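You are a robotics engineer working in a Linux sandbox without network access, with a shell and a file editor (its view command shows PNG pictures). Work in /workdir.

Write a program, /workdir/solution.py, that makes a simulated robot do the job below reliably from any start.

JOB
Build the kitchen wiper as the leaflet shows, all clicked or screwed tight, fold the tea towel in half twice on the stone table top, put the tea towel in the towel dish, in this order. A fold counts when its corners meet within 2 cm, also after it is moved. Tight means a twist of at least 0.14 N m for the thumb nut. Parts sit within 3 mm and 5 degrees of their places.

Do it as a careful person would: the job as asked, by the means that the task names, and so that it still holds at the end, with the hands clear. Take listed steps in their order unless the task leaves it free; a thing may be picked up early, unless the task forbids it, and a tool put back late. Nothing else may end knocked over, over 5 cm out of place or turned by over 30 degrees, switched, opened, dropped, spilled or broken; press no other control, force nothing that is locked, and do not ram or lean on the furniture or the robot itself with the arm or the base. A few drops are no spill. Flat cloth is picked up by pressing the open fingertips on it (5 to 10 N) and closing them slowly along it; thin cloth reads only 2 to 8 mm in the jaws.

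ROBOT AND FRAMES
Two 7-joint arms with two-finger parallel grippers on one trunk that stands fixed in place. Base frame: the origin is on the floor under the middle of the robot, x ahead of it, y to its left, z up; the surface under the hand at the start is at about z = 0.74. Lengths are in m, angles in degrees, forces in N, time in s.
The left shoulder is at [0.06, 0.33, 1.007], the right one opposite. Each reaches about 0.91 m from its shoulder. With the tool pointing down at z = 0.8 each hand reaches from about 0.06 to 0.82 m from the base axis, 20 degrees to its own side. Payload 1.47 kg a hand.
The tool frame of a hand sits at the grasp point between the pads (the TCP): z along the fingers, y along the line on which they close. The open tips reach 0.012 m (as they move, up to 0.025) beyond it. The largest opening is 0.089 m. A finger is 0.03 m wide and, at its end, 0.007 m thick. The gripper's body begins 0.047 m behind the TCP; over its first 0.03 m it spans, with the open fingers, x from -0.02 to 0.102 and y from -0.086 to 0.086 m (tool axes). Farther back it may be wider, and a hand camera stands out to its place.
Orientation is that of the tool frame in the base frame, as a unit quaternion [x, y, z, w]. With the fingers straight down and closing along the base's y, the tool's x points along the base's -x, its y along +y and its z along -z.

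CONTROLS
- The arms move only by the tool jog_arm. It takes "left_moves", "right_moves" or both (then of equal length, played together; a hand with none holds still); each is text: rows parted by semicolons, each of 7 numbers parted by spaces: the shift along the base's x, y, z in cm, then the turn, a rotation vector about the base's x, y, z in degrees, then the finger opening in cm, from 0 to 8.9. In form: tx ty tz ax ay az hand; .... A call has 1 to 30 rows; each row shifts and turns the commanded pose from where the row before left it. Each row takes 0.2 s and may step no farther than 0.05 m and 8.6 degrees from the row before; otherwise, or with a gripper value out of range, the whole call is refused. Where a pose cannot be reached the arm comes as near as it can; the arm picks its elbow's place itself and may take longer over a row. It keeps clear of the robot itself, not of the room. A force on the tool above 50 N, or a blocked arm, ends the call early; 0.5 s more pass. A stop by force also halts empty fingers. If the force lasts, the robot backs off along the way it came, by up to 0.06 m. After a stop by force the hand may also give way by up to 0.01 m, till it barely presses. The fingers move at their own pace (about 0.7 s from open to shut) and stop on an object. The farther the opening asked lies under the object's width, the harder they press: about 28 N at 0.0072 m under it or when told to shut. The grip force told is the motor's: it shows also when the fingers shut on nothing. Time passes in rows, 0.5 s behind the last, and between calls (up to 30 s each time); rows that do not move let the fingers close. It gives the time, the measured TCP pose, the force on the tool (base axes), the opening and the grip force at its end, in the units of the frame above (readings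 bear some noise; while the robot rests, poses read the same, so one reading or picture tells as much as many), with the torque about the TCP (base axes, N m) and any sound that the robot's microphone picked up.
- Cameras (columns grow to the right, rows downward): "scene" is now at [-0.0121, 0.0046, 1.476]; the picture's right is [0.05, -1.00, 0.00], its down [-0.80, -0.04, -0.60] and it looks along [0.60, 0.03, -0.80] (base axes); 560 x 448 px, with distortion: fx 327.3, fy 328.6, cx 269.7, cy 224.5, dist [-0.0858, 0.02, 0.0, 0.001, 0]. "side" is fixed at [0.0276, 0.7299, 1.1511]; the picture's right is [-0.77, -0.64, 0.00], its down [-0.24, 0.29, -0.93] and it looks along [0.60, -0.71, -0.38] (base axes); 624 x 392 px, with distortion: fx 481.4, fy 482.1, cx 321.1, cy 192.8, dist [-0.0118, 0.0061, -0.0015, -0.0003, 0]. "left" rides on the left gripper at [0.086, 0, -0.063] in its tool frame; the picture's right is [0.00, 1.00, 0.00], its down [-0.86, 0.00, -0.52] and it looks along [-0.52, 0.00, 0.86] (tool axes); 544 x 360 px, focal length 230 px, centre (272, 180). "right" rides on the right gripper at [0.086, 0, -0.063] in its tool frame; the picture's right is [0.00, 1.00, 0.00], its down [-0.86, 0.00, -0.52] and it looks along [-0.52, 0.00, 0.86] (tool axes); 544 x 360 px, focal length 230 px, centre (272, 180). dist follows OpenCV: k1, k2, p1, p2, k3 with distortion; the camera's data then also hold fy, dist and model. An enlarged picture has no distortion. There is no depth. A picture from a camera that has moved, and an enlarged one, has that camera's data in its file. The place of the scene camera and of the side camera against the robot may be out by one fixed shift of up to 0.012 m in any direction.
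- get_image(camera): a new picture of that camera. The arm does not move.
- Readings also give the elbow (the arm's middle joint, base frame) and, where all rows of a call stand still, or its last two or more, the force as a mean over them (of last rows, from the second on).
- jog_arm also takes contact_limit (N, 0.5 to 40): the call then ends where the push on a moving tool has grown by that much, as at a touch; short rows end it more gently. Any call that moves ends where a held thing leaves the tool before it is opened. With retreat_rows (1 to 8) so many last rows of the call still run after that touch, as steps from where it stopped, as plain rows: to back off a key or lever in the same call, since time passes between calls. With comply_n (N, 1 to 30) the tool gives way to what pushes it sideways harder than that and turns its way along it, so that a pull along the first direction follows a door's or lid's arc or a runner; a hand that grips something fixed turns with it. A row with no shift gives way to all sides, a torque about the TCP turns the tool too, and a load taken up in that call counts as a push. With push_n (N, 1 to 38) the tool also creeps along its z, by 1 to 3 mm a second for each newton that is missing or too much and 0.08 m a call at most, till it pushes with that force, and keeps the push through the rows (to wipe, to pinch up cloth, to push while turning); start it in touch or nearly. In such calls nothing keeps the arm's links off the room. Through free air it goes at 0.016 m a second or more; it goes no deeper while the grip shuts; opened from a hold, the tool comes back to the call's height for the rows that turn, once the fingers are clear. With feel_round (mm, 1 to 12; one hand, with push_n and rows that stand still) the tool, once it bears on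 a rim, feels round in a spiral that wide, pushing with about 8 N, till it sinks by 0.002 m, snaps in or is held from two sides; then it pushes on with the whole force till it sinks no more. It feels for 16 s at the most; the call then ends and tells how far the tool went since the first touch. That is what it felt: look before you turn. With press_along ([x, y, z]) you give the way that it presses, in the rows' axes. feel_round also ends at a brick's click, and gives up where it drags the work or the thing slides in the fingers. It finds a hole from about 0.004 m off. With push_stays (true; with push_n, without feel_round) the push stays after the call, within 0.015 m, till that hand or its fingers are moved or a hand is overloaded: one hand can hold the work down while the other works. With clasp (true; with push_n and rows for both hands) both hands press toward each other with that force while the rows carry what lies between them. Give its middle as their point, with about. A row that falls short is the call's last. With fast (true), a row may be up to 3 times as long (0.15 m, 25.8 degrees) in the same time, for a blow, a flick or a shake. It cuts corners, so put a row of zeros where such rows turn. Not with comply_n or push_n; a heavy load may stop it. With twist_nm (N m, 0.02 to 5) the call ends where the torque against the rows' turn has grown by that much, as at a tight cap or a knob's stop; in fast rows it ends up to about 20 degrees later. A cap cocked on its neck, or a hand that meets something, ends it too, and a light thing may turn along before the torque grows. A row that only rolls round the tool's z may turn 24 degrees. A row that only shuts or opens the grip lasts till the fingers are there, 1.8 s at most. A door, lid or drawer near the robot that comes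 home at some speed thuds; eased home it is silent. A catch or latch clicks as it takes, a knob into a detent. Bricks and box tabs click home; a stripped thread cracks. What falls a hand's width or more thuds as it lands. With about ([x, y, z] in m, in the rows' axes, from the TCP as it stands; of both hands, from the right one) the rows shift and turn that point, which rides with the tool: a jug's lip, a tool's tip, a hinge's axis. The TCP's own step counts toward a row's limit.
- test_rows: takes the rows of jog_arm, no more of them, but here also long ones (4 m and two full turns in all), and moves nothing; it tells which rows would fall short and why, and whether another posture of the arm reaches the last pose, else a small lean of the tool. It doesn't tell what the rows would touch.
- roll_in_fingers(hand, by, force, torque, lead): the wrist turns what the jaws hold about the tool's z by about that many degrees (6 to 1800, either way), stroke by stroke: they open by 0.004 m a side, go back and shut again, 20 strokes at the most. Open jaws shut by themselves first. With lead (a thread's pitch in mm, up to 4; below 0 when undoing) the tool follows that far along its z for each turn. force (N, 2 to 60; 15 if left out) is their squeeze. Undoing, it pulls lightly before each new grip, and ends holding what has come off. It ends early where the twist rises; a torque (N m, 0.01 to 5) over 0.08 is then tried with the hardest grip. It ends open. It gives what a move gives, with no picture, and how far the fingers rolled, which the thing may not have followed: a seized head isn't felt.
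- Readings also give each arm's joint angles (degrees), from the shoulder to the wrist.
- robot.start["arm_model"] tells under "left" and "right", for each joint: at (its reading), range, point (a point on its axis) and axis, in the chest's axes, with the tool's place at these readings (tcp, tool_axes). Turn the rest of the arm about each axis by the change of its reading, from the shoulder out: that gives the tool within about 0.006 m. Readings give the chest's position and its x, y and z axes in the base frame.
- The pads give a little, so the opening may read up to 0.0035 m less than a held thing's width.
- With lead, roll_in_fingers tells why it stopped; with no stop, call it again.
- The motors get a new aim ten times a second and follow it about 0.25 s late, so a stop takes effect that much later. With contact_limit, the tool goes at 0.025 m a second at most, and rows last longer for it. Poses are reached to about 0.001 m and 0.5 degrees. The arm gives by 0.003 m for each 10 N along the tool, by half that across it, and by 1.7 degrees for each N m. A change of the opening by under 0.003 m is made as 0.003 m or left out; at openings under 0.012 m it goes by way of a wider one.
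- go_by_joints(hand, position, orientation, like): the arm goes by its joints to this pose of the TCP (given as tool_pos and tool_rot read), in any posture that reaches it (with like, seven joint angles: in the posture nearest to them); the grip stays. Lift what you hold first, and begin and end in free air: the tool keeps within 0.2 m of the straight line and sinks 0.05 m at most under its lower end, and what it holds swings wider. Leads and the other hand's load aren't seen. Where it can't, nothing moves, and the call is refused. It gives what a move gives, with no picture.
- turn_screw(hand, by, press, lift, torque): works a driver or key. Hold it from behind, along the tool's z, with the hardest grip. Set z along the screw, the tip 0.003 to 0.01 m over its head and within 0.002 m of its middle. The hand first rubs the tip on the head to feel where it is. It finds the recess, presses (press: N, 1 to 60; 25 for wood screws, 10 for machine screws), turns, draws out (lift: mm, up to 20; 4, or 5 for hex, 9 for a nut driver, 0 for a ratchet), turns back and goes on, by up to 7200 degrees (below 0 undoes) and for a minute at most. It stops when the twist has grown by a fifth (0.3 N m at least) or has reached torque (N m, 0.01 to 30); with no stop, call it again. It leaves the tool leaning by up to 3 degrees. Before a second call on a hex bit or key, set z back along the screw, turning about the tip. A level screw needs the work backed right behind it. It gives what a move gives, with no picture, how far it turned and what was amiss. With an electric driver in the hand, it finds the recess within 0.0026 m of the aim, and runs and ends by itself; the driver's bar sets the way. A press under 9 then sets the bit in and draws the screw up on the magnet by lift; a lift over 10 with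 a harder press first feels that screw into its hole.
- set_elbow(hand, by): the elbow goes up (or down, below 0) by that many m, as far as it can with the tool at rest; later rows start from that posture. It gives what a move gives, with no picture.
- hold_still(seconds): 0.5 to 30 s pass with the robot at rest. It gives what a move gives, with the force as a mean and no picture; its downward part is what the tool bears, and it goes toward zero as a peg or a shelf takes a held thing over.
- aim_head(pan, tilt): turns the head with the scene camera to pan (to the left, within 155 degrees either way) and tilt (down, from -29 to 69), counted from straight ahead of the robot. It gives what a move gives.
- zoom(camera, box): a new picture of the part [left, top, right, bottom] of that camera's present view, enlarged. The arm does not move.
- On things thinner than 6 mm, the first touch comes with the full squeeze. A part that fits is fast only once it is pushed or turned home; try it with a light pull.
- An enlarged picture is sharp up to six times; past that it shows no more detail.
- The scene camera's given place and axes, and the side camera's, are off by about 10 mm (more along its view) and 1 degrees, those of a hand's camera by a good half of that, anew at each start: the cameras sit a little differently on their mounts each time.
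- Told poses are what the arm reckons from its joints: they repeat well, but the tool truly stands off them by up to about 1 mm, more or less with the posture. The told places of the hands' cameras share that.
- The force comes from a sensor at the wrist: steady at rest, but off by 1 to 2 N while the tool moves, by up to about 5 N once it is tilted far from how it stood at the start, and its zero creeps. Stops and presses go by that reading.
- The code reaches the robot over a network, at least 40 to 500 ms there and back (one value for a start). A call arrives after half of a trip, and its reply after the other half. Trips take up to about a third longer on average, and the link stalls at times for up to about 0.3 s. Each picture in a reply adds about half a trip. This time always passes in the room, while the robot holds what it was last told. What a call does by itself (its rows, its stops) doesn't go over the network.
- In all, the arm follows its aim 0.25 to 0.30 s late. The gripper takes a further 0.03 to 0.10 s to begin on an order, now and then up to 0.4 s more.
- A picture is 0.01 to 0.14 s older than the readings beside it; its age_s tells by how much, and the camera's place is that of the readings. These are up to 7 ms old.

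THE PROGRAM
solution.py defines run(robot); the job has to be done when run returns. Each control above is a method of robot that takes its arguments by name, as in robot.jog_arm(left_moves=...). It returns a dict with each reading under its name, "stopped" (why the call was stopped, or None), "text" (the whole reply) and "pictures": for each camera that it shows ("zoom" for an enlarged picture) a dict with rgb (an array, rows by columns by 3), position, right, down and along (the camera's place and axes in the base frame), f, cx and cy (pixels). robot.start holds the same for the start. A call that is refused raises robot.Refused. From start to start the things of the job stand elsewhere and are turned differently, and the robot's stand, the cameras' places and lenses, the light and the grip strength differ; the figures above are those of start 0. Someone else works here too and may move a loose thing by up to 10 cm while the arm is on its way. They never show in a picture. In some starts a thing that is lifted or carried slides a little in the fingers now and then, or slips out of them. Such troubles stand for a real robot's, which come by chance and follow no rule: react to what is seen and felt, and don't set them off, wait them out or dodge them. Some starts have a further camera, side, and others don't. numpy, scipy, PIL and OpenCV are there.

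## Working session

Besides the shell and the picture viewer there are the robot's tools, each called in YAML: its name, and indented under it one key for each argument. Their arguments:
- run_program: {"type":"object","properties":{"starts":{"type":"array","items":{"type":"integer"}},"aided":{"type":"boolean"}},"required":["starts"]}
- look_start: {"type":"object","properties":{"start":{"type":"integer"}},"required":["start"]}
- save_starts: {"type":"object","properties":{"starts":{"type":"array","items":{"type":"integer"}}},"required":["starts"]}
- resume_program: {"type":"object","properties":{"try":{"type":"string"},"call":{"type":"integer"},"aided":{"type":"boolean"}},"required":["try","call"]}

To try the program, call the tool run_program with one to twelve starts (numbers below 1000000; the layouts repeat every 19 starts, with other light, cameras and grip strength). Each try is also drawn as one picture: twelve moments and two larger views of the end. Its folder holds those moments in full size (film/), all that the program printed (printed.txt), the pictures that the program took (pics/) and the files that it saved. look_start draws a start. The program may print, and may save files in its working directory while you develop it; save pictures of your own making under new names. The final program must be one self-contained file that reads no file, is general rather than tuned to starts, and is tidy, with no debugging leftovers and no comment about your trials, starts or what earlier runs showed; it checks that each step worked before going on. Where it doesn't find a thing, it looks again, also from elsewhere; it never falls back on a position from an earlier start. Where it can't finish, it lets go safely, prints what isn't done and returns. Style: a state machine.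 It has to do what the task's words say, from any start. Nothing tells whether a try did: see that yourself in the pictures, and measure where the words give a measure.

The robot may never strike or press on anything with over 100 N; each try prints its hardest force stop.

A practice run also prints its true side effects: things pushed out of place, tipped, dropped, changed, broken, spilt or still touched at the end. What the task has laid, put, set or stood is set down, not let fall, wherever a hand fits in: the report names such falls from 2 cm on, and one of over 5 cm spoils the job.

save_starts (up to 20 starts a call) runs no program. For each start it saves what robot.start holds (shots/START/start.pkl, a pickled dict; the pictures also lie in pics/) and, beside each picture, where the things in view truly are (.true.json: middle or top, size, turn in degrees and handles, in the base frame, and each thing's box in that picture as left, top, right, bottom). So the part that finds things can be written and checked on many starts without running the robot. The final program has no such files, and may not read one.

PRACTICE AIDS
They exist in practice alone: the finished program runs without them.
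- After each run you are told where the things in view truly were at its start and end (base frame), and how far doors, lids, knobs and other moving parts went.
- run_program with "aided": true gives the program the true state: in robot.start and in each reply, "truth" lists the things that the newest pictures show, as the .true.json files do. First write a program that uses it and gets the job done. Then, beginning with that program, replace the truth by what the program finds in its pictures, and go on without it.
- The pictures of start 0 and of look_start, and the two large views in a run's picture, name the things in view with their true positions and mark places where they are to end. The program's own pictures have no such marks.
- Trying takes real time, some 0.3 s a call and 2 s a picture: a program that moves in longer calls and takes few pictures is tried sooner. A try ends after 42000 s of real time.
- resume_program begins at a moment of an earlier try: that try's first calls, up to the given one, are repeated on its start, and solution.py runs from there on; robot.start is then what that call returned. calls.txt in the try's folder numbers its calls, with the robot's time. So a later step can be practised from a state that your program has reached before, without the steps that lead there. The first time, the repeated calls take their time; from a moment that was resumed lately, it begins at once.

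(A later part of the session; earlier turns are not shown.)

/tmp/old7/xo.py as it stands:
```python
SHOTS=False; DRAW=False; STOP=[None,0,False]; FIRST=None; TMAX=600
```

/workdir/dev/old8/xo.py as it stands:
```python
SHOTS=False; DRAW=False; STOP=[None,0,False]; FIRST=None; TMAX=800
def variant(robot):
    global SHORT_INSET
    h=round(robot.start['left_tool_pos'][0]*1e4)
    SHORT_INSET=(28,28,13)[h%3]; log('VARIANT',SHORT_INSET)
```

```bash
cd /workdir/dev; ls; cat mk.sh; wc -l p*.py; cat xo.py
```

```text
after.py
cyc.py
e.py
ends.py
g1.pkl
g2.pkl
geo.pkl
geo1.py
geo2.py
geo3.py
geo4.py
hauls.py
holds.py
kin.py
lg.sh
lib.py
looks.py
mk.sh
mont.py
old10
old11
old12
old4
old5
old6
old7
old8
old9
p0_head.py
p1_motion.py
p2_vision.py
p3_parts.py
p4_bench.py
p5_hands.py
p6_wiper.py
p70_cloth.py
p71_towel.py
p72_fold.py
p8_survey.py
p9_job.py
res.sh
stows.py
sub.py
sumry.sh
t_118.py
t_a.py
t_b.py
t_c.py
t_cl.py
t_d.py
t_d2.py
t_d96.py
t_dec.py
t_det.py
t_dish.py
t_e.py
t_ear.py
t_ear2.py
t_ear3.py
t_env.py
t_eye.py
t_f.py
t_f2.py
t_fake.py
t_ff.py
t_g.py
t_geo.py
t_gr.py
t_grain.py
t_h.py
t_h2.py
t_h3.py
t_i.py
t_j.py
t_k.py
t_lay.py
t_lift.py
t_loss.py
t_mt.py
t_pin.py
t_seq.py
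t_show.py
t_site.py
t_sp.py
t_st0.py
t_st1.py
t_st2.py
t_sz.py
t_tow.py
t_tw0.py
t_tw1.py
t_wb.py
t_wb2.py
x1.py
x2.py
x3.py
x4.py
x5.py
x6.py
x7.py
x8.py
x_base.py
xdev.py
xe.py
xh.py
xj.py
xk.py
xl.py
xo.py
xo_inj.py
xo_lift.py
xs.py
xt.py
#!/bin/bash
# mk.sh files... ; CK=path embeds a checkpoint
cd /workdir/dev; cat p[0-9]*.py "$@" > ../solution.py
if [ $# -gt 0 ]; then if [ -n "$CK" ]; then echo "CK='$(base64 -w0 /workdir/runs/$CK)'" >> ../solution.py; else echo "CK=None" >> ../solution.py; fi; fi
python3 -m py_compile ../solution.py
   101 p0_head.py
   262 p1_motion.py
   253 p2_vision.py
   492 p3_parts.py
   211 p4_bench.py
   294 p5_hands.py
   371 p6_wiper.py
   222 p70_cloth.py
   509 p71_towel.py
   427 p72_fold.py
   109 p8_survey.py
   251 p9_job.py
  3502 total
SHOTS=False; DRAW=False; STOP=[None,0,False]; FIRST=None; TMAX=1100
def variant(robot): pass
```

```bash
cd /workdir/dev; cat p9_job.py
```

```text
# ---------------------------------------------------------------- the state machine

State = enum.Enum("State", """SURVEY PLAN SHIFT_PART LAY_PART_DOWN MOVE_WORK TAKE_PART FIT_PART PRESS_PART SCREW_PART
                           CHECK_PART NEXT_STEP SET_WIPER_ASIDE FIND_DISH LOOK_AT_TOWEL SPREAD_TOWEL SMOOTH_TOWEL
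                           BRUSH_CORNER TOW_TOWEL FOLD_LENGTHWISE FOLD_CROSSWISE STOW_TOWEL LIFT_TOWEL_OUT
                           RECOVER INSPECT RIGHT_FALLEN_PART FIND_ON_WORK DONE GIVE_UP""")
MAX_SETBACKS, MAX_PLANS, MAX_TOWEL_LOOKS = 8, 30, 110
MAX_EXCESS = 0.0105  # of the twice folded towel's width, up to which its corners meet within 2 cm


class Job:
    """Each state is the method of its name; it returns the next state or raises a Setback."""

    def __init__(self, robot):
        self.body, self.bench = Body(robot), Bench()
        self.hands = Hands(self.body, self.bench)
        self.surveyor, self.builder = Surveyor(self.hands), Builder(self.hands)
        self.folder = Folder(self.hands)
        self.state = State.SURVEY
        self.surveyed = self.wiper_is_aside = False
        self.part = None
        self.doubtful = []
        self.setbacks = self.plans = self.towel_looks = 0

    def run(self):
        while self.state not in (State.DONE, State.GIVE_UP):
            try:
                self.state = getattr(self, self.state.name.lower())()
            except Setback as setback:
                print(f"Setback in {self.state.name}: {setback}.")
                self.setbacks += 1
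                self.state = State.RECOVER if self.setbacks <= MAX_SETBACKS else State.GIVE_UP
        if self.state is State.GIVE_UP:
            self.give_up()
        else:
            print("The wiper is built, and the folded tea towel lies in its dish.")

    def survey(self):
        self.surveyor.first_look()
        self.surveyed = True
        return State.PLAN

    def plan(self):
        """Choose what to do next for the current step of the leaflet."""
        builder = self.builder
        if builder.step == len(SEATS):
            return State.SET_WIPER_ASIDE
        self.plans += 1
        if self.plans > MAX_PLANS:
            return State.GIVE_UP
        if builder.site is None:
            builder.choose_site()
        part, state = self.next_move()
        self.part = builder.first_to_move(part)
        if not self.part.lies_flat:
            return State.RIGHT_FALLEN_PART
        return state if self.part is part else State.SHIFT_PART

    def next_move(self):
        """The thing that has to be moved next, and the state that moves it."""
        builder = self.builder
        fallen = [thing for thing in self.bench.things if not thing.lies_flat]
        if fallen:
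            return max(fallen, key=lambda thing: thing.middle[2]), State.RIGHT_FALLEN_PART
        on_site, wanted = builder.work_is_on_site(), builder.next_part()
        for part in builder.in_the_way(builder.site):
            if not (part is wanted and (on_site or part.kind is HANDLE)):
                return part, State.SHIFT_PART
        return (wanted, State.TAKE_PART) if on_site else (self.bench.work, State.MOVE_WORK)

    def shift_part(self):
        self.hands.pick(self.part, self.builder.fetching_grasp)
        return State.LAY_PART_DOWN

    def lay_part_down(self):
        self.hands.put_down(self.builder.free_spot(self.hands.load))
        if self.part is self.bench.work:
            self.builder.site = None
        return State.PLAN

    def move_work(self):
        self.builder.move_work()
        return State.PLAN

    def take_part(self):
        self.hands.pick(self.part, self.builder.best_grasp)
        return State.FIT_PART if self.hands.load.fits else State.LAY_PART_DOWN

    def fit_part(self):
        builder, arm = self.builder, self.builder.arm
        if not any(builder.insert(builder.bring()) for _ in range(3)):
            raise Setback(f"the {self.part.kind.name} does not go on")
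        self.bench.parts.remove(self.part)
        if self.part.kind is NUT:
            return State.SCREW_PART
        self.hands.let_go()
        arm.back_off(0.03)
        if self.part.kind in SNAP_KINDS:
            return State.NEXT_STEP if builder.snapped else State.PRESS_PART
        return State.CHECK_PART

    def press_part(self):
        if not self.builder.press_home():
            raise Setback(f"the {self.builder.seat.kind.name} did not snap in")
        return State.NEXT_STEP

    def screw_part(self):
        builder = self.builder
        builder.screw_down()
        builder.arm.back_off(0.025)
        excess = builder.feel_top()
        builder.arm.back_off(0.03)
        if abs(excess) > 2 * MM:
            raise Setback("the thumb nut is stuck above its place")
        return State.NEXT_STEP

    def check_part(self):
        if not self.builder.sits_on_work():
            raise Lost(f"the {self.builder.seat.kind.name} is not in its place")
        return State.NEXT_STEP

    def next_step(self):
        self.setbacks = self.plans = self.hands.viewpoint = 0
        self.builder.advance()
        return State.PLAN

    def set_wiper_aside(self):
        self.builder.set_aside()
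        self.wiper_is_aside = True
        return State.FIND_DISH

    def find_dish(self):
        self.folder.find_dish()
        return State.LOOK_AT_TOWEL

    def look_at_towel(self):
        """Choose what to do next from how the towel lies."""
        folder = self.folder
        folder.look()
        self.towel_looks += 1
        self.setbacks = self.hands.viewpoint = 0
        excess = folder.excess() if folder.folds else np.inf
        if folder.folds == 2 and folder.share_in_dish == 1 and excess < MAX_EXCESS:
            return State.DONE
        if self.towel_looks > MAX_TOWEL_LOOKS:
            return State.GIVE_UP
        if folder.folds == 2 and folder.share_in_dish < 0.3 and excess < MAX_EXCESS and folder.scoops < MAX_SCOOPS:
            return State.STOW_TOWEL
        if folder.folds == 2 or folder.share_in_dish >= 0.3:
            return State.LIFT_TOWEL_OUT
        if folder.folds == 1 and excess < 0.005 and folder.ridges < MAX_RIDGES:
            return State.FOLD_CROSSWISE
        folder.folds = 0
        if folder.brushings < 2 * len(folder.cloth.dog_ears):
            return State.BRUSH_CORNER
        return State.SMOOTH_TOWEL if folder.can_be_smoothed() else State.SPREAD_TOWEL

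    def lift_towel_out(self):
        self.folder.lift_out()
        return State.FIND_DISH

    def spread_towel(self):
        self.folder.open_up()
        return State.LOOK_AT_TOWEL

    def brush_corner(self):
        return State.LOOK_AT_TOWEL if self.folder.brush_corner() else State.TOW_TOWEL

    def smooth_towel(self):
        folder = self.folder
        if (folder.overhangs and folder.tow(folder.crease_places(0.024)[0])) or folder.smooth():
            return State.LOOK_AT_TOWEL
        return State.FOLD_LENGTHWISE if folder.lies_flat() else State.TOW_TOWEL

    def fold_lengthwise(self):
        return State.LOOK_AT_TOWEL if self.folder.fold_lengthwise() else State.TOW_TOWEL

    def tow_towel(self):
        folder = self.folder
        return State.LOOK_AT_TOWEL if folder.tow(folder.crease_places(0.024)[0]) else State.SPREAD_TOWEL

    def fold_crosswise(self):
        self.folder.fold_crosswise()
        return State.FIND_DISH

    def stow_towel(self):
        self.folder.stow()
        return State.FIND_DISH

    def recover(self):
        """Empty the hands safely and look at everything again, from elsewhere if that has not helped before."""
        self.empty_hands()
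        self.hands.viewpoint = max(0, self.setbacks - self.surveyed) % 4
        if not self.surveyed:
            return State.SURVEY
        if self.wiper_is_aside:
            return State.FIND_DISH
        self.doubtful = self.surveyor.look_again(self.builder.step)
        self.builder.site = None
        return State.INSPECT

    def inspect(self):
        """Look closely at each thing that may have fallen."""
        for part in self.doubtful:
            self.surveyor.inspect(part, self.builder.step)
        unaccounted_for = self.builder.part_is_unaccounted_for()
        return State.FIND_ON_WORK if unaccounted_for and all(thing.lies_flat for thing in self.bench.things) else State.PLAN

    def right_fallen_part(self):
        """Lay a thing flat that has fallen over, or onto others that it may hide."""
        self.shift_part()
        self.lay_part_down()
        return State.RECOVER

    def empty_hands(self):
        hands = self.hands
        try:
            if self.wiper_is_aside:
                self.folder.fingers.put_down()
            elif hands.load and grips(hands.load.arm, hands.load.part.kind):
                hands.load.tipping = 0.0
                hands.put_down(hands.load.part.frame)
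        finally:
            hands.load = None
            for arm in self.body.arms:
                hands.get_clear(arm)

    def give_up(self):
        """Let go safely, and tell what is not done."""
        try:
            self.empty_hands()
        except Setback as setback:
            print(f"Setback while letting go: {setback}.")
        undone = [f"fitting the {seat.kind.name}" for seat in SEATS[self.builder.step:]]
        undone += ["the first fold", "the second fold"][self.folder.folds:]
        print("Not done:", ", ".join([*undone, "putting the tea towel in its dish."]))

    def find_on_work(self):
        """A part that is no longer on the table may already sit on the work."""
        builder, kind = self.builder, self.builder.seat.kind
        builder.go_to_seat()
        if not builder.sits_on_work():
            raise Lost(f"a {kind.name} is missing")
        self.body.sounds.clear()
        return State.SCREW_PART if kind is NUT else State.PRESS_PART if kind in SNAP_KINDS else State.NEXT_STEP


def run(robot):
    Job(robot).run()
```

```bash
cd /workdir/dev; cat p72_fold.py
```

```text
# ---------------------------------------------------------------- folding the tea towel

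CORNER_INSET = 0.02
SHORT_INSET, LONG_INSET = 28, 18  # mm from a corner to a pinch, along the edge
RIDGE_OPENING, RIDGE_PITCH, RIDGE_HEIGHT, RIDGE_INSETS = 0.05, 12, 0.007, (0.014, 0.011, 0.017)
SCOOP_OPENING, SCOOP_BITE, TAIL = 0.04, 0.026, 0.157
DISH_FLOOR, DISH_WALL, OVERHANG, CELL = 0.004, 0.017, 0.085, 0.005
MAX_TOWS, MAX_STROKES, MAX_RIDGES, MAX_SCOOPS = 8, 12, 5, 4
TRIED = np.array([0, 1, 3, 6, 10, 16, 25, 40, 60, 90])


def cells(points):
    """Where points lie in the map of the table."""
    return tuple(np.moveaxis(np.clip((points[..., :2] + (0, 1)) / CELL, 0, (259, 399)).astype(int), -1, 0))


def lays_from(holds, sides=(-90,), **style):
    """Lays in all directions; `sides` are their courses, counted from the line between the hands."""
    return [Lay(hold, np.zeros(3), hold.line + turn + side, hold.line + turn, **style)
            for hold in holds for turn in np.arange(-180, 180, 15) - wrap(hold.line, 15) for side in sides]


class Folder:
    """Knows how the towel is spread, folded and put away."""

    def __init__(self, hands):
        self.hands, self.bench, self.body = hands, hands.bench, hands.body
        self.fingers = ClothHands(hands)
        self.arm = hands.body.right
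        self.place = self.free = None
        self.folds, self.crease = 0, None
        self.tugs = self.tows = self.brushings = self.ridges = self.scoops = self.spreadings = 0
        self.strokes, self.is_tucked = [], False
        self.towed_line, self.lay_open = None, 0.0
        self.chance = np.random.default_rng(0)

    @property
    def cloth(self):
        return self.fingers.cloth

    def views_of(self, place):
        """Pictures of a place from two sides, each taken from as near as the right hand gets."""
        lookouts = []
        for offset in (-0.12, 0.06):
            over = at_height(place, 1.06) + offset * heading(90)
            beyond = max(0.0, distance(over, self.arm.shoulder) - 0.6)
            azimuth = self.arm.azimuth(over)
            lean = lean_towards(azimuth, min(30.0, beyond / 0.006))
            lookouts.append(tool_frame(over - beyond * heading(azimuth), max(90.0, azimuth + 50), lean))
        return self.hands.tour(self.arm, lookouts)

    def cloth_in(self, views, place):
        """The towel as the views show it round a place, or None."""
        bench = self.bench
        low, high = np.maximum(place[:2] - 0.4, (bench.front - 0.1, -1)), place[:2] + 0.4
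        plan = functools.reduce(Plan.take_in, [Plan(view, low, high, CLOTH_Z + 2 * MM * self.folds, MM, bench.blinds) for view in views])
        dark = plan.under(bench.dish.frame.world(1.3 * DISH_SOLID))
        dark[:max(0, round((bench.front - low[0]) / MM))] = True
        patches = blobs(towel_mask(plan, dark) & plan.seen, 0.005 / MM ** 2)
        return Cloth(plan, max(patches, key=np.sum)) if patches else None

    def look(self):
        """Find the towel where it was left, or else anywhere on the table."""
        bench = self.bench
        middle = bench.front + 0.2
        places = [bench.towel.mean(axis=0) if self.place is None else self.place,
                  *(np.array([middle, y, TABLE_Z]) for y in (0.0, -0.35, 0.2))]
        for place in places:
            for _ in range(3):
                cloth = self.cloth_in(self.views_of(place), place)
                if cloth and distance(cloth.middle, place) < (0.12 if cloth.is_all_seen else 0.02):
                    self.fingers.false_alarm &= distance(cloth.middle, place) < 0.004
                    self.fingers.cloth, self.place = cloth, cloth.middle
                    self.map_table()
                    seen(self.body, cloth)
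                    return
                if cloth is None:
                    break
                place = cloth.middle
        raise Lost("the tea towel was not found")

    def find_dish(self):
        self.bench.dish = find_dish(self.views_of(self.bench.dish.middle), self.bench)

    def map_table(self):
        """Note what the hands have to keep clear of, and where there is room for cloth."""
        leaflet, free = self.bench.leaflet, np.ones((260, 400), bool)
        self.fingers.obstacles = self.bench.obstacles(towel=False)
        free[cells(np.vstack([self.fingers.obstacles, leaflet.sheet(60, 45) + 0.05 * leaflet.foot.axes[:, 0]]))] = False
        self.free = ndimage.distance_transform_edt(free) > 0.03 / CELL

    def has_room(self, points, overhang=np.inf):
        """For each row of points, whether cloth can lie on all of them."""
        x, y = points[..., 0], points[..., 1]
        return (self.free[cells(points)] & (x > self.bench.front - overhang) & (y < self.bench.left_end)).all(axis=-1)

    def best_lay(self, kinds, width, best_course=None):
        """The cheapest way to lay the towel on a free place; `kinds` are the lays to choose from, wherever they end."""
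        ends = np.stack(np.meshgrid(self.bench.front + np.arange(0.03, 0.5, 0.015), np.arange(-0.3, 0.3, 0.03),
                                    TABLE_Z + LANDING), axis=-1).reshape(-1, 3)
        lays = []
        for kind in kinds:
            prints = kind.footprint(width) - kind.end + ends[:, None]
            costs = (self.middle_cost(prints) + abs(kind.line - kind.hold.line) / 180 + sum(pinch.cost for pinch in kind.hold.pinches) / 3
                     + (0 if best_course is None else abs(wrap(kind.course - best_course)) / 30))
            usable = np.flatnonzero(self.has_room(prints, OVERHANG * kind.unrolls) & replace(kind, end=ends).may_reach())
            lays += [(costs[index], replace(kind, end=ends[index])) for index in usable[np.argsort(costs[usable])][TRIED[TRIED < len(usable)]]]
        for count, (_, lay) in enumerate(sorted(lays, key=lambda option: option[0])):
            stages = lay.stages(lay.hold.span)
            if (all(self.fingers.is_passable(lay.hold.way(*part)) for part in (stages[-1:], stages[:1], stages, lay.lift))
                    and (not lay.unrolls or lay.lands_upright())
                    and all(self.fingers.can_come(arm, lay.hold.poses(stages[-1])) for arm in lay.hold.arms)):
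                log("  lay", lay.end, round(lay.course), round(lay.line - lay.hold.line), "tried", count)
                self.place = lay.footprint(width).mean(axis=0)
                self.tugs = self.tows = self.brushings = 0
                self.strokes, self.is_tucked = [], False
                self.towed_line, self.lay_open = None, self.cloth.lies_open
                return lay
        return None

    def middle_cost(self, prints):
        """How far each footprint is from where both hands reach it well."""
        middles = prints.mean(axis=1)
        farthest = np.maximum(prints[..., 0].max(axis=1) - 0.68, 0)
        nearest = np.maximum(max(0.33, self.bench.front + 0.03) - prints[..., 0].min(axis=1), 0)
        return np.hypot(middles[:, 0] - 0.52, middles[:, 1]) / 0.15 + farthest / 0.06 + nearest / 0.04

    def pinch_places(self, edge):
        """For both ends of an edge: the nearest place on the outline with room to pinch, the pinch's tip and its ridge."""
        cloth, places = self.cloth, []
        for corner, way in zip(edge.ends, (1, -1)):
            for inset in range(SHORT_INSET if edge.is_short else LONG_INSET, 65, 5):
                index = (corner.index + way * inset) % len(cloth.outline)
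                along = fitted_line(cloth.along(index, -12 * way, 25 * way))[1] * way
                frame = Frame.level(cloth.outline[index], bearing(along))
                if cloth.plan.sample(cloth.mask, frame.world(block((-11, 0, 11), (6, 30, FLAP / MM + 24), (0,)))).all():
                    break
            places.append((index, frame.world([0, FLAP, 0]), frame.yaw))
        return list(zip(*places))

    def spread(self, edge):
        """Hang the towel from the ends of an edge and draw it flat onto the table; returns whether the hands can."""
        places, tips, ridges = self.pinch_places(edge)
        slack = 0.003 + edge.is_whole * np.clip(edge.length - edge.seen_length, 0.0, 0.025)
        holds = [Hold(list(pair), bearing(tips[1] - tips[0]), self.cloth.length_between(*places), edge.depth - FLAP - PINCH_OPENING / 2, slack)
                 for pair in self.fingers.pairs(tips, ridges)]
        kinds = lays_from(holds, outside=max(self.bench.front - 0.06, 0.195))
        lay = self.best_lay([kind for kind in kinds if abs(wrap(kind.course)) < 35], edge.seen_length, 0)
        if lay:
            self.spreadings += 1
            self.fingers.take(lay.hold)
            self.fingers.hang_and_lay(lay)
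            self.fingers.unpinch(lay.hold.arms, PINCH_OPENING, lay.unrolling)
        return bool(lay)

    def tug(self, edge):
        """Pull at one end of a whole edge that falls short, and at the other one the next time; returns whether it did."""
        if not edge.is_whole or edge.length - edge.seen_length < 0.012 or self.tugs >= 2 or self.cloth.lies_open > 0.8:
            return False
        self.tugs += 1
        corner = edge.ends[self.tugs % 2]
        start = corner.inside(0.022)
        end = start - 0.08 * (corner.backward if self.tugs % 2 else corner.onward)
        log("  tug", start, end)
        return self.has_room(self.cloth.outline + end - start) and self.fingers.slide((start, end), thickness=0.03)

    @property
    def overhangs(self):
        return self.cloth.outline[:, 0].min() < self.bench.front + 0.003

    def tow_strokes(self):
        """Ways to draw the towel by a point near its border: start, end, and the turn by which it swings in behind."""
        cloth, strokes = self.cloth, []
        points = [*cloth.outline[::70], *(bend.pos for bend in cloth.bends)]
        for point, angle, length in itertools.product(points, range(-90, 91, 18), (0.06, 0.1, 0.15, 0.21, 0.28)):
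            start = point + 0.035 * unit(cloth.middle - point)
            lever = distance(start, cloth.middle)
            fading = math.exp(-length * lever / (lever ** 2 + 0.15 * cloth.area))
            turn = angle - 2 * math.degrees(math.atan(fading * math.tan(math.radians(angle / 2))))
            strokes.append((start, start + length * heading(bearing(start - cloth.middle) + angle), turn))
        return strokes

    def tow_troubles(self, tows, overhang):
        """What each tow costs by itself. A tow is its start and its end, and the two places and the outline after it."""
        strokes, places, outlines = np.split(tows, (2, 4), axis=1)
        reaches = np.array([np.hypot(*(strokes - arm.shoulder).T[:2]) for arm in self.body.arms])
        possible = (abs(reaches - 0.5) < 0.27).all(axis=1).any(axis=0) & self.has_room(strokes, -0.005) & self.has_room(outlines)
        nearest = np.minimum(outlines[..., 0].min(axis=1) + overhang, places[..., 0].min(axis=1))
        return (0.02 + 0.15 * np.linalg.norm(strokes[:, 1] - strokes[:, 0], axis=1)
                + 3 * np.maximum(self.bench.front + 0.025 - nearest, 0) + ~possible)

    def strains(self, places, to_spread):
        """How far each pair of places is from where the hands pinch them with ease."""
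        left, right = (np.maximum(abs(np.hypot(*(places - arm.shoulder).T[:2]) - 0.5) - 0.17, 0) for arm in self.body.arms)
        strains = right[0] + left[1] if to_spread else np.minimum(right[0] + left[1], left[0] + right[1])
        skews = abs(wrap(np.degrees(np.arctan2(*(places[:, 1] - places[:, 0]).T[:2])), 360 if to_spread else 180))
        return 2 * strains + 0.3 * abs(places[..., 1].mean(axis=1)) + np.maximum(skews - 30, 0) / 300

    def tow(self, places, to_spread=False):
        """Draw the towel to where the hands, side by side, can pinch two places on it; returns whether it did.

        To be spread it needs the first place on the right, and it may hang a little over the table's edge.
        Each stroke is judged together with the best one that could follow it. Few are spent on a towel that lies well.
        """
        if self.tows >= MAX_TOWS:
            return False
        cloth, strokes = self.cloth, self.tow_strokes()
        outline = np.vstack([cloth.outline[::40], *(bend.pos for bend in cloth.bends)])
        hanging = outline[:, 0] < self.bench.front + 0.003
        outline[hanging, 0] -= min(OVERHANG, (TOWEL_WIDTH * TOWEL_LENGTH - cloth.area) / (0.04 * hanging.sum() + 0.01))
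        overhang = OVERHANG * (to_spread and cloth.lies_open > 0.75)
        moves = [Frame.level(end, turn) @ Frame.level(-start) for start, end, turn in strokes]
        tows = np.array([[start, end, *move.world(np.vstack([places, outline]))] for (start, end, _), move in zip(strokes, moves)])
        troubles, rests = self.tow_troubles(tows, overhang), self.strains(tows[:, 2:4], to_spread)
        strain, = self.strains(np.array([places]), to_spread)
        for index in np.flatnonzero(troubles < 0.5):
            later = moves[index].world(tows[::2])
            rests[index] = min(rests[index], 0.03 + np.min(self.tow_troubles(later, overhang) + self.strains(later[:, 2:4], to_spread)))
        for index in np.argsort(troubles + rests)[:400]:
            if self.fingers.slide(strokes[index], thickness=0.012 if cloth.lies_open > 0.8 else 0.04):
                log("  tow", *strokes[index], round(troubles[index], 3), round(rests[index], 3))
                self.tows += 1 if strain > 0.04 or self.overhangs else MAX_TOWS / 2
                self.place = moves[index].world(cloth.middle)
                self.towed_line = bearing(tows[index, 3] - tows[index, 2]) if to_spread else None
                return True
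        return False

    def lift_out(self):
        """Lift the towel by any point well inside its outline, and lay it down anew on the free table."""
        cloth, fingers, self.folds = self.cloth, self.fingers, 0
        depths = ndimage.distance_transform_edt(cloth.mask)
        points = self.chance.permutation(cloth.plan.points(depths > min(45, 0.8 * depths.max())))[:12]
        fingers.obstacles = fingers.obstacles[~self.over_dish(fingers.obstacles, -DISH_WALL)]
        for point, ridge in zip(points, self.chance.uniform(0, 180, len(points))):
            holds = [Hold([pinch], ridge, 0.0, 0.3) for arm in self.body.arms
                     for pinch in fingers.pinches(arm, point, ridge, z=CLOTH_Z + DISH_FLOOR)]
            lay = self.best_lay(lays_from(holds), 0.18)
            if lay:
                fingers.take(lay.hold)
                fingers.hang_and_lay(lay)
                return fingers.release()
        raise Setback("no hand can get at the tea towel")

    def appeal(self, edge):
        """An edge's merit: more if the towel was towed for it, and less at the far side if spreading from there was in vain.

        The longer the spreading takes, the more is left to chance.
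        """
        merit = edge.merit * (1 + self.chance.random() * max(0, self.spreadings - 2) / 8)
        if self.towed_line is not None:
            return merit * (2.0 if abs(wrap(edge.line - self.towed_line)) < 30 else 1.0)
        return merit * (0.4 if abs(wrap(edge.line - 90)) < 35 and abs(self.cloth.lies_open - self.lay_open) < 0.03 else 1.0)

    def open_up(self):
        """Do the most promising thing to get the crumpled towel open."""
        merits = {edge: self.appeal(edge) for edge in self.cloth.edges}
        edges = sorted(merits, key=merits.get, reverse=True)
        log("  edges", [(round(float(edge.merit), 2), edge.is_short, round(float(edge.seen_length), 3)) for edge in edges])
        good = [edge for edge in edges if merits[edge] > 0.9 * merits[edges[0]]]
        if not (edges and (self.tug(edges[0]) or any(map(self.spread, good)) or self.tow(self.pinch_places(edges[0])[1], True)
                           or any(map(self.spread, edges[len(good):30])))):
            self.lift_out()

    def brush_corner(self):
        """Brush out a corner whose tip is turned in; returns whether a hand can."""
        ears = self.cloth.dog_ears
        tip, inwards = ears[self.brushings % len(ears)]
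        self.brushings += 1
        log("  brushed", tip)
        return self.fingers.brush(tip + 0.055 * inwards, tip + 0.006 * inwards)

    def slack_lines(self, corners):
        """The edges and diagonals of the spread towel that fall short, worst first, and by how much."""
        lines = [(index, (index + 1) % 4, *((TOWEL_WIDTH, 0.003) if corner.way == 1 else (TOWEL_LENGTH, 0.005)))
                 for index, corner in enumerate(corners)]
        lines += [(index, index + 2, math.hypot(TOWEL_WIDTH, TOWEL_LENGTH), 0.009) for index in (0, 1)]
        slacks = [((first, second), length - distance(corners[first].pos, corners[second].pos), allowed)
                  for first, second, length, allowed in lines]
        log("  slack", [round(1000 * slack, 1) for _, slack, _ in slacks], [round(float(corner.merit), 2) for corner in corners])
        lenience = 1 + min(len(self.strokes), 4) / 3
        return {ends: slack for ends, slack, allowed in sorted(slacks, key=lambda line: line[2] - line[1]) if slack > lenience * allowed}

    def tauten(self, corners, line, slacks):
        """Slide two corners apart until the cloth between them is taut; the one that lies farther in goes farther."""
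        blames = np.array([0.004 + sum(slack for other, slack in slacks.items() if end in other and other != line) for end in line])
        strokes = []
        for (corner, other), share in zip(itertools.permutations([corners[end] for end in line]), blames / blames.sum()):
            start = corner.inside(CORNER_INSET)
            strokes.append((start, start + (share * slacks[line] + 0.003) * unit(corner.pos - other.pos)))
        return self.fingers.slide(*strokes)

    def smooth(self):
        """Tauten the slackest line of the spread towel; returns whether it has one that the hands get at."""
        corners = self.cloth.rectangle()
        slacks = self.slack_lines(corners)
        for line, slack in slacks.items():
            if self.tauten(corners, line, slacks):
                log("  tautened", line)
                self.strokes.append((line, slack))
                return True
        return False

    def can_be_smoothed(self):
        """Whether strokes may get the towel flat. A line that stays short when it is pulled has a corner turned in."""
        may_be_open = self.overhangs and self.towed_line is None and not self.tugs
        if self.cloth.lies_open < (0.65 if self.strokes or may_be_open else 0.8) or len(self.strokes) >= MAX_STROKES:
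            return False
        corners = self.cloth.rectangle()
        slacks = self.slack_lines(corners)
        self.is_tucked |= any(slacks.get(line, 0.0) > max(before - 0.005, 0.012) for line, before in self.strokes[-1:])
        return not self.is_tucked and (may_be_open or all(corner.merit for corner in corners))

    def lies_flat(self):
        corners = self.cloth.rectangle()
        return all(corner.merit for corner in corners) and max(self.slack_lines(corners).values(), default=0.0) < 0.01

    def crease_places(self, inset):
        """The places on the spread towel's long middle line at this distance from its short edges, and the line's bearings."""
        corners = self.cloth.rectangle()
        chords = [(first.pos, second.pos) for first, second in zip(corners, corners[1:] + corners[:1]) if first.way == 1]
        return ([(first + second) / 2 + inset * left_of(unit(second - first)) for first, second in chords],
                [bearing(second - first) + 90 for first, second in chords])

    def fold_lengthwise(self):
        """Lift the towel by its long middle line and lay it down doubled; returns whether the hands can."""
        for inset in (0.024, 0.045):
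            tips, ridges = self.crease_places(inset)
            holds = [Hold(list(pair), bearing(tips[1] - tips[0]), TOWEL_LENGTH - 2 * inset, (TOWEL_WIDTH - PINCH_OPENING) / 2)
                     for pair in self.fingers.pairs(tips, ridges)]
            lay = self.best_lay(lays_from(holds, (-90, 90), tilt=45), TOWEL_LENGTH, 180)
            if lay:
                self.fingers.take(lay.hold)
                self.fingers.hang_and_lay(lay)
                self.fingers.release()
                self.folds, self.crease, self.ridges = 1, lay.course, 0
                return True
        return False

    def excess(self):
        """How much wider than a neatly folded towel the outline is; infinite if it has another shape."""
        box = self.cloth.box(self.crease)
        sides = np.linalg.norm(np.roll(box, -1, axis=0) - box, axis=1)
        log("  size", sides * 1000)
        widths, lengths = (sides[1::2], sides[::2]) if self.folds == 1 else (sides[::2], sides[1::2])
        if np.all(abs(lengths - TOWEL_LENGTH / self.folds + 0.006) < 0.018 * self.folds) and widths.min() > 0.11:
            return widths.max() - TOWEL_WIDTH / 2
        return np.inf

    def over_dish(self, points, margin=0.0):
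        """For each point, whether it lies within the dish's rim or within a margin round it."""
        return inside_convex(DISH_SOLID[hull_order(DISH_SOLID[:, :2]), :2], self.bench.dish.frame.local(points)[:, :2], margin)

    @property
    def share_in_dish(self):
        return self.over_dish(self.cloth.outline).mean()

    def best_haul(self, grips, goals, height):
        """The best way to haul the towel to the first goal that allows it; a goal is an end and a course."""
        for (end, course), tilt in itertools.product(goals, HANG_TILTS):
            hauls = [Haul(Hold([pinch], pinch.yaw, 0.0, TAIL), self.bench.front - 0.04, end, course, line, height, tilt)
                     for pinch in grips for line in course + np.arange(-450, 631, 180) if abs(line - pinch.yaw) < 200]
            hauls = [haul for haul in hauls if self.fingers.is_passable(haul.way)]
            if hauls:
                haul = min(hauls, key=lambda haul: haul.cost)
                log("  haul", end, round(course), round(haul.hold.line), round(haul.line), round(haul.cost), "tilt", tilt)
                return haul
        self.folds = 0
        raise Setback("the hand cannot draw the towel over the table's edge")

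    def haul_onto_table(self, grips):
        obstacles = self.bench.obstacles(sheet=False, towel=False)
        ends = np.array([(self.bench.front + 0.21, y, TABLE_Z + TUFT_HEIGHT) for y in (-0.1, -0.05, -0.15, 0, -0.2, 0.05, 0.1)])
        taken = intrudes(obstacles, ends, 0, [block((-220, 40), (-95, 95), (0,))])
        return self.best_haul(grips, [(end, 0.0) for end in ends[~taken]], 0.035)

    def haul(self, haul):
        self.place = haul.end - 0.07 * heading(haul.course)
        self.fingers.hang_and_haul(haul)
        self.fingers.release()
        self.folds, self.crease = 2, haul.course

    def check_ridge(self, thickest):
        """Both layers have to be between the fingers; any other ridge is smoothed out again."""
        if not 0.003 < self.arm.width < thickest:
            self.fingers.unpinch([self.arm], RIDGE_OPENING)
            raise Lost("the fingers did not catch both layers of the towel evenly")

    def fold_crosswise(self):
        """Gather a ridge across the doubled towel, lift the towel by it and haul it onto the table."""
        fingers = self.fingers
        _, _, first, second = self.cloth.box(self.crease)
        middle, inwards = (first + second) / 2, left_of(unit(first - second))
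        crease = self.cloth.border(middle - 0.06 * inwards, -inwards)
        inset = RIDGE_INSETS[self.ridges % len(RIDGE_INSETS)]
        pinches = {pinch.yaw: pinch for pinch in
                   fingers.pinches(self.arm, crease + inset * inwards, bearing(inwards), (RIDGE_PITCH,), RIDGE_OPENING)}
        tip = at_height((crease + middle) / 2, TABLE_Z + RIDGE_HEIGHT)
        haul = self.haul_onto_table([replace(pinch, tip=tip, pitch=0.0) for pinch in pinches.values()])
        pinch, (grip,) = pinches[haul.hold.line], haul.hold.pinches
        fingers.hover(self.arm, pinch.pose, pinch.opening, alone=True)
        self.ridges += 1
        fingers.gather(pinch, 10)
        self.check_ridge(0.012)
        self.arm.stay(opening=RIDGE_OPENING)
        self.arm.move(self.arm.aim.raised(0.03))
        fingers.grip_ridge(grip)
        self.check_ridge(0.008)
        shot(self.body, "gripped")
        self.scoops = 0
        self.haul(haul)

    def stow(self):
        """Scoop the twice folded towel up by its last crease, and haul it from the table's edge over the rim into the dish."""
        box, dish = self.cloth.box(self.crease + 180), self.bench.dish.frame
        first, second = (box[end] + (TOWEL_LENGTH / 2 - SCOOP_BITE) * unit(box[3 - end] - box[end]) for end in (0, 1))
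        tip, ridge = (first + second) / 2, bearing(second - first)
        grips = self.fingers.pinches(self.arm, tip, ridge, opening=SCOOP_OPENING, z=TABLE_Z + 0.006)
        courses = np.clip(wrap(dish.yaw, 180) / 2, -15, 15) + np.array([0, 6, -6, 12, -12])
        goals = [(dish.pos + 0.07 * heading(course) + (TUFT_HEIGHT + DISH_FLOOR) * UP, course) for course in courses]
        self.fingers.obstacles = self.bench.obstacles(self.bench.dish, towel=False)
        haul = self.best_haul(grips, goals, 0.07)
        self.scoops += 1
        self.fingers.scoop(haul.hold.pinches[0], ridge + 90)
        gaps(self.body, "scooped", haul)
        self.haul(haul)
```

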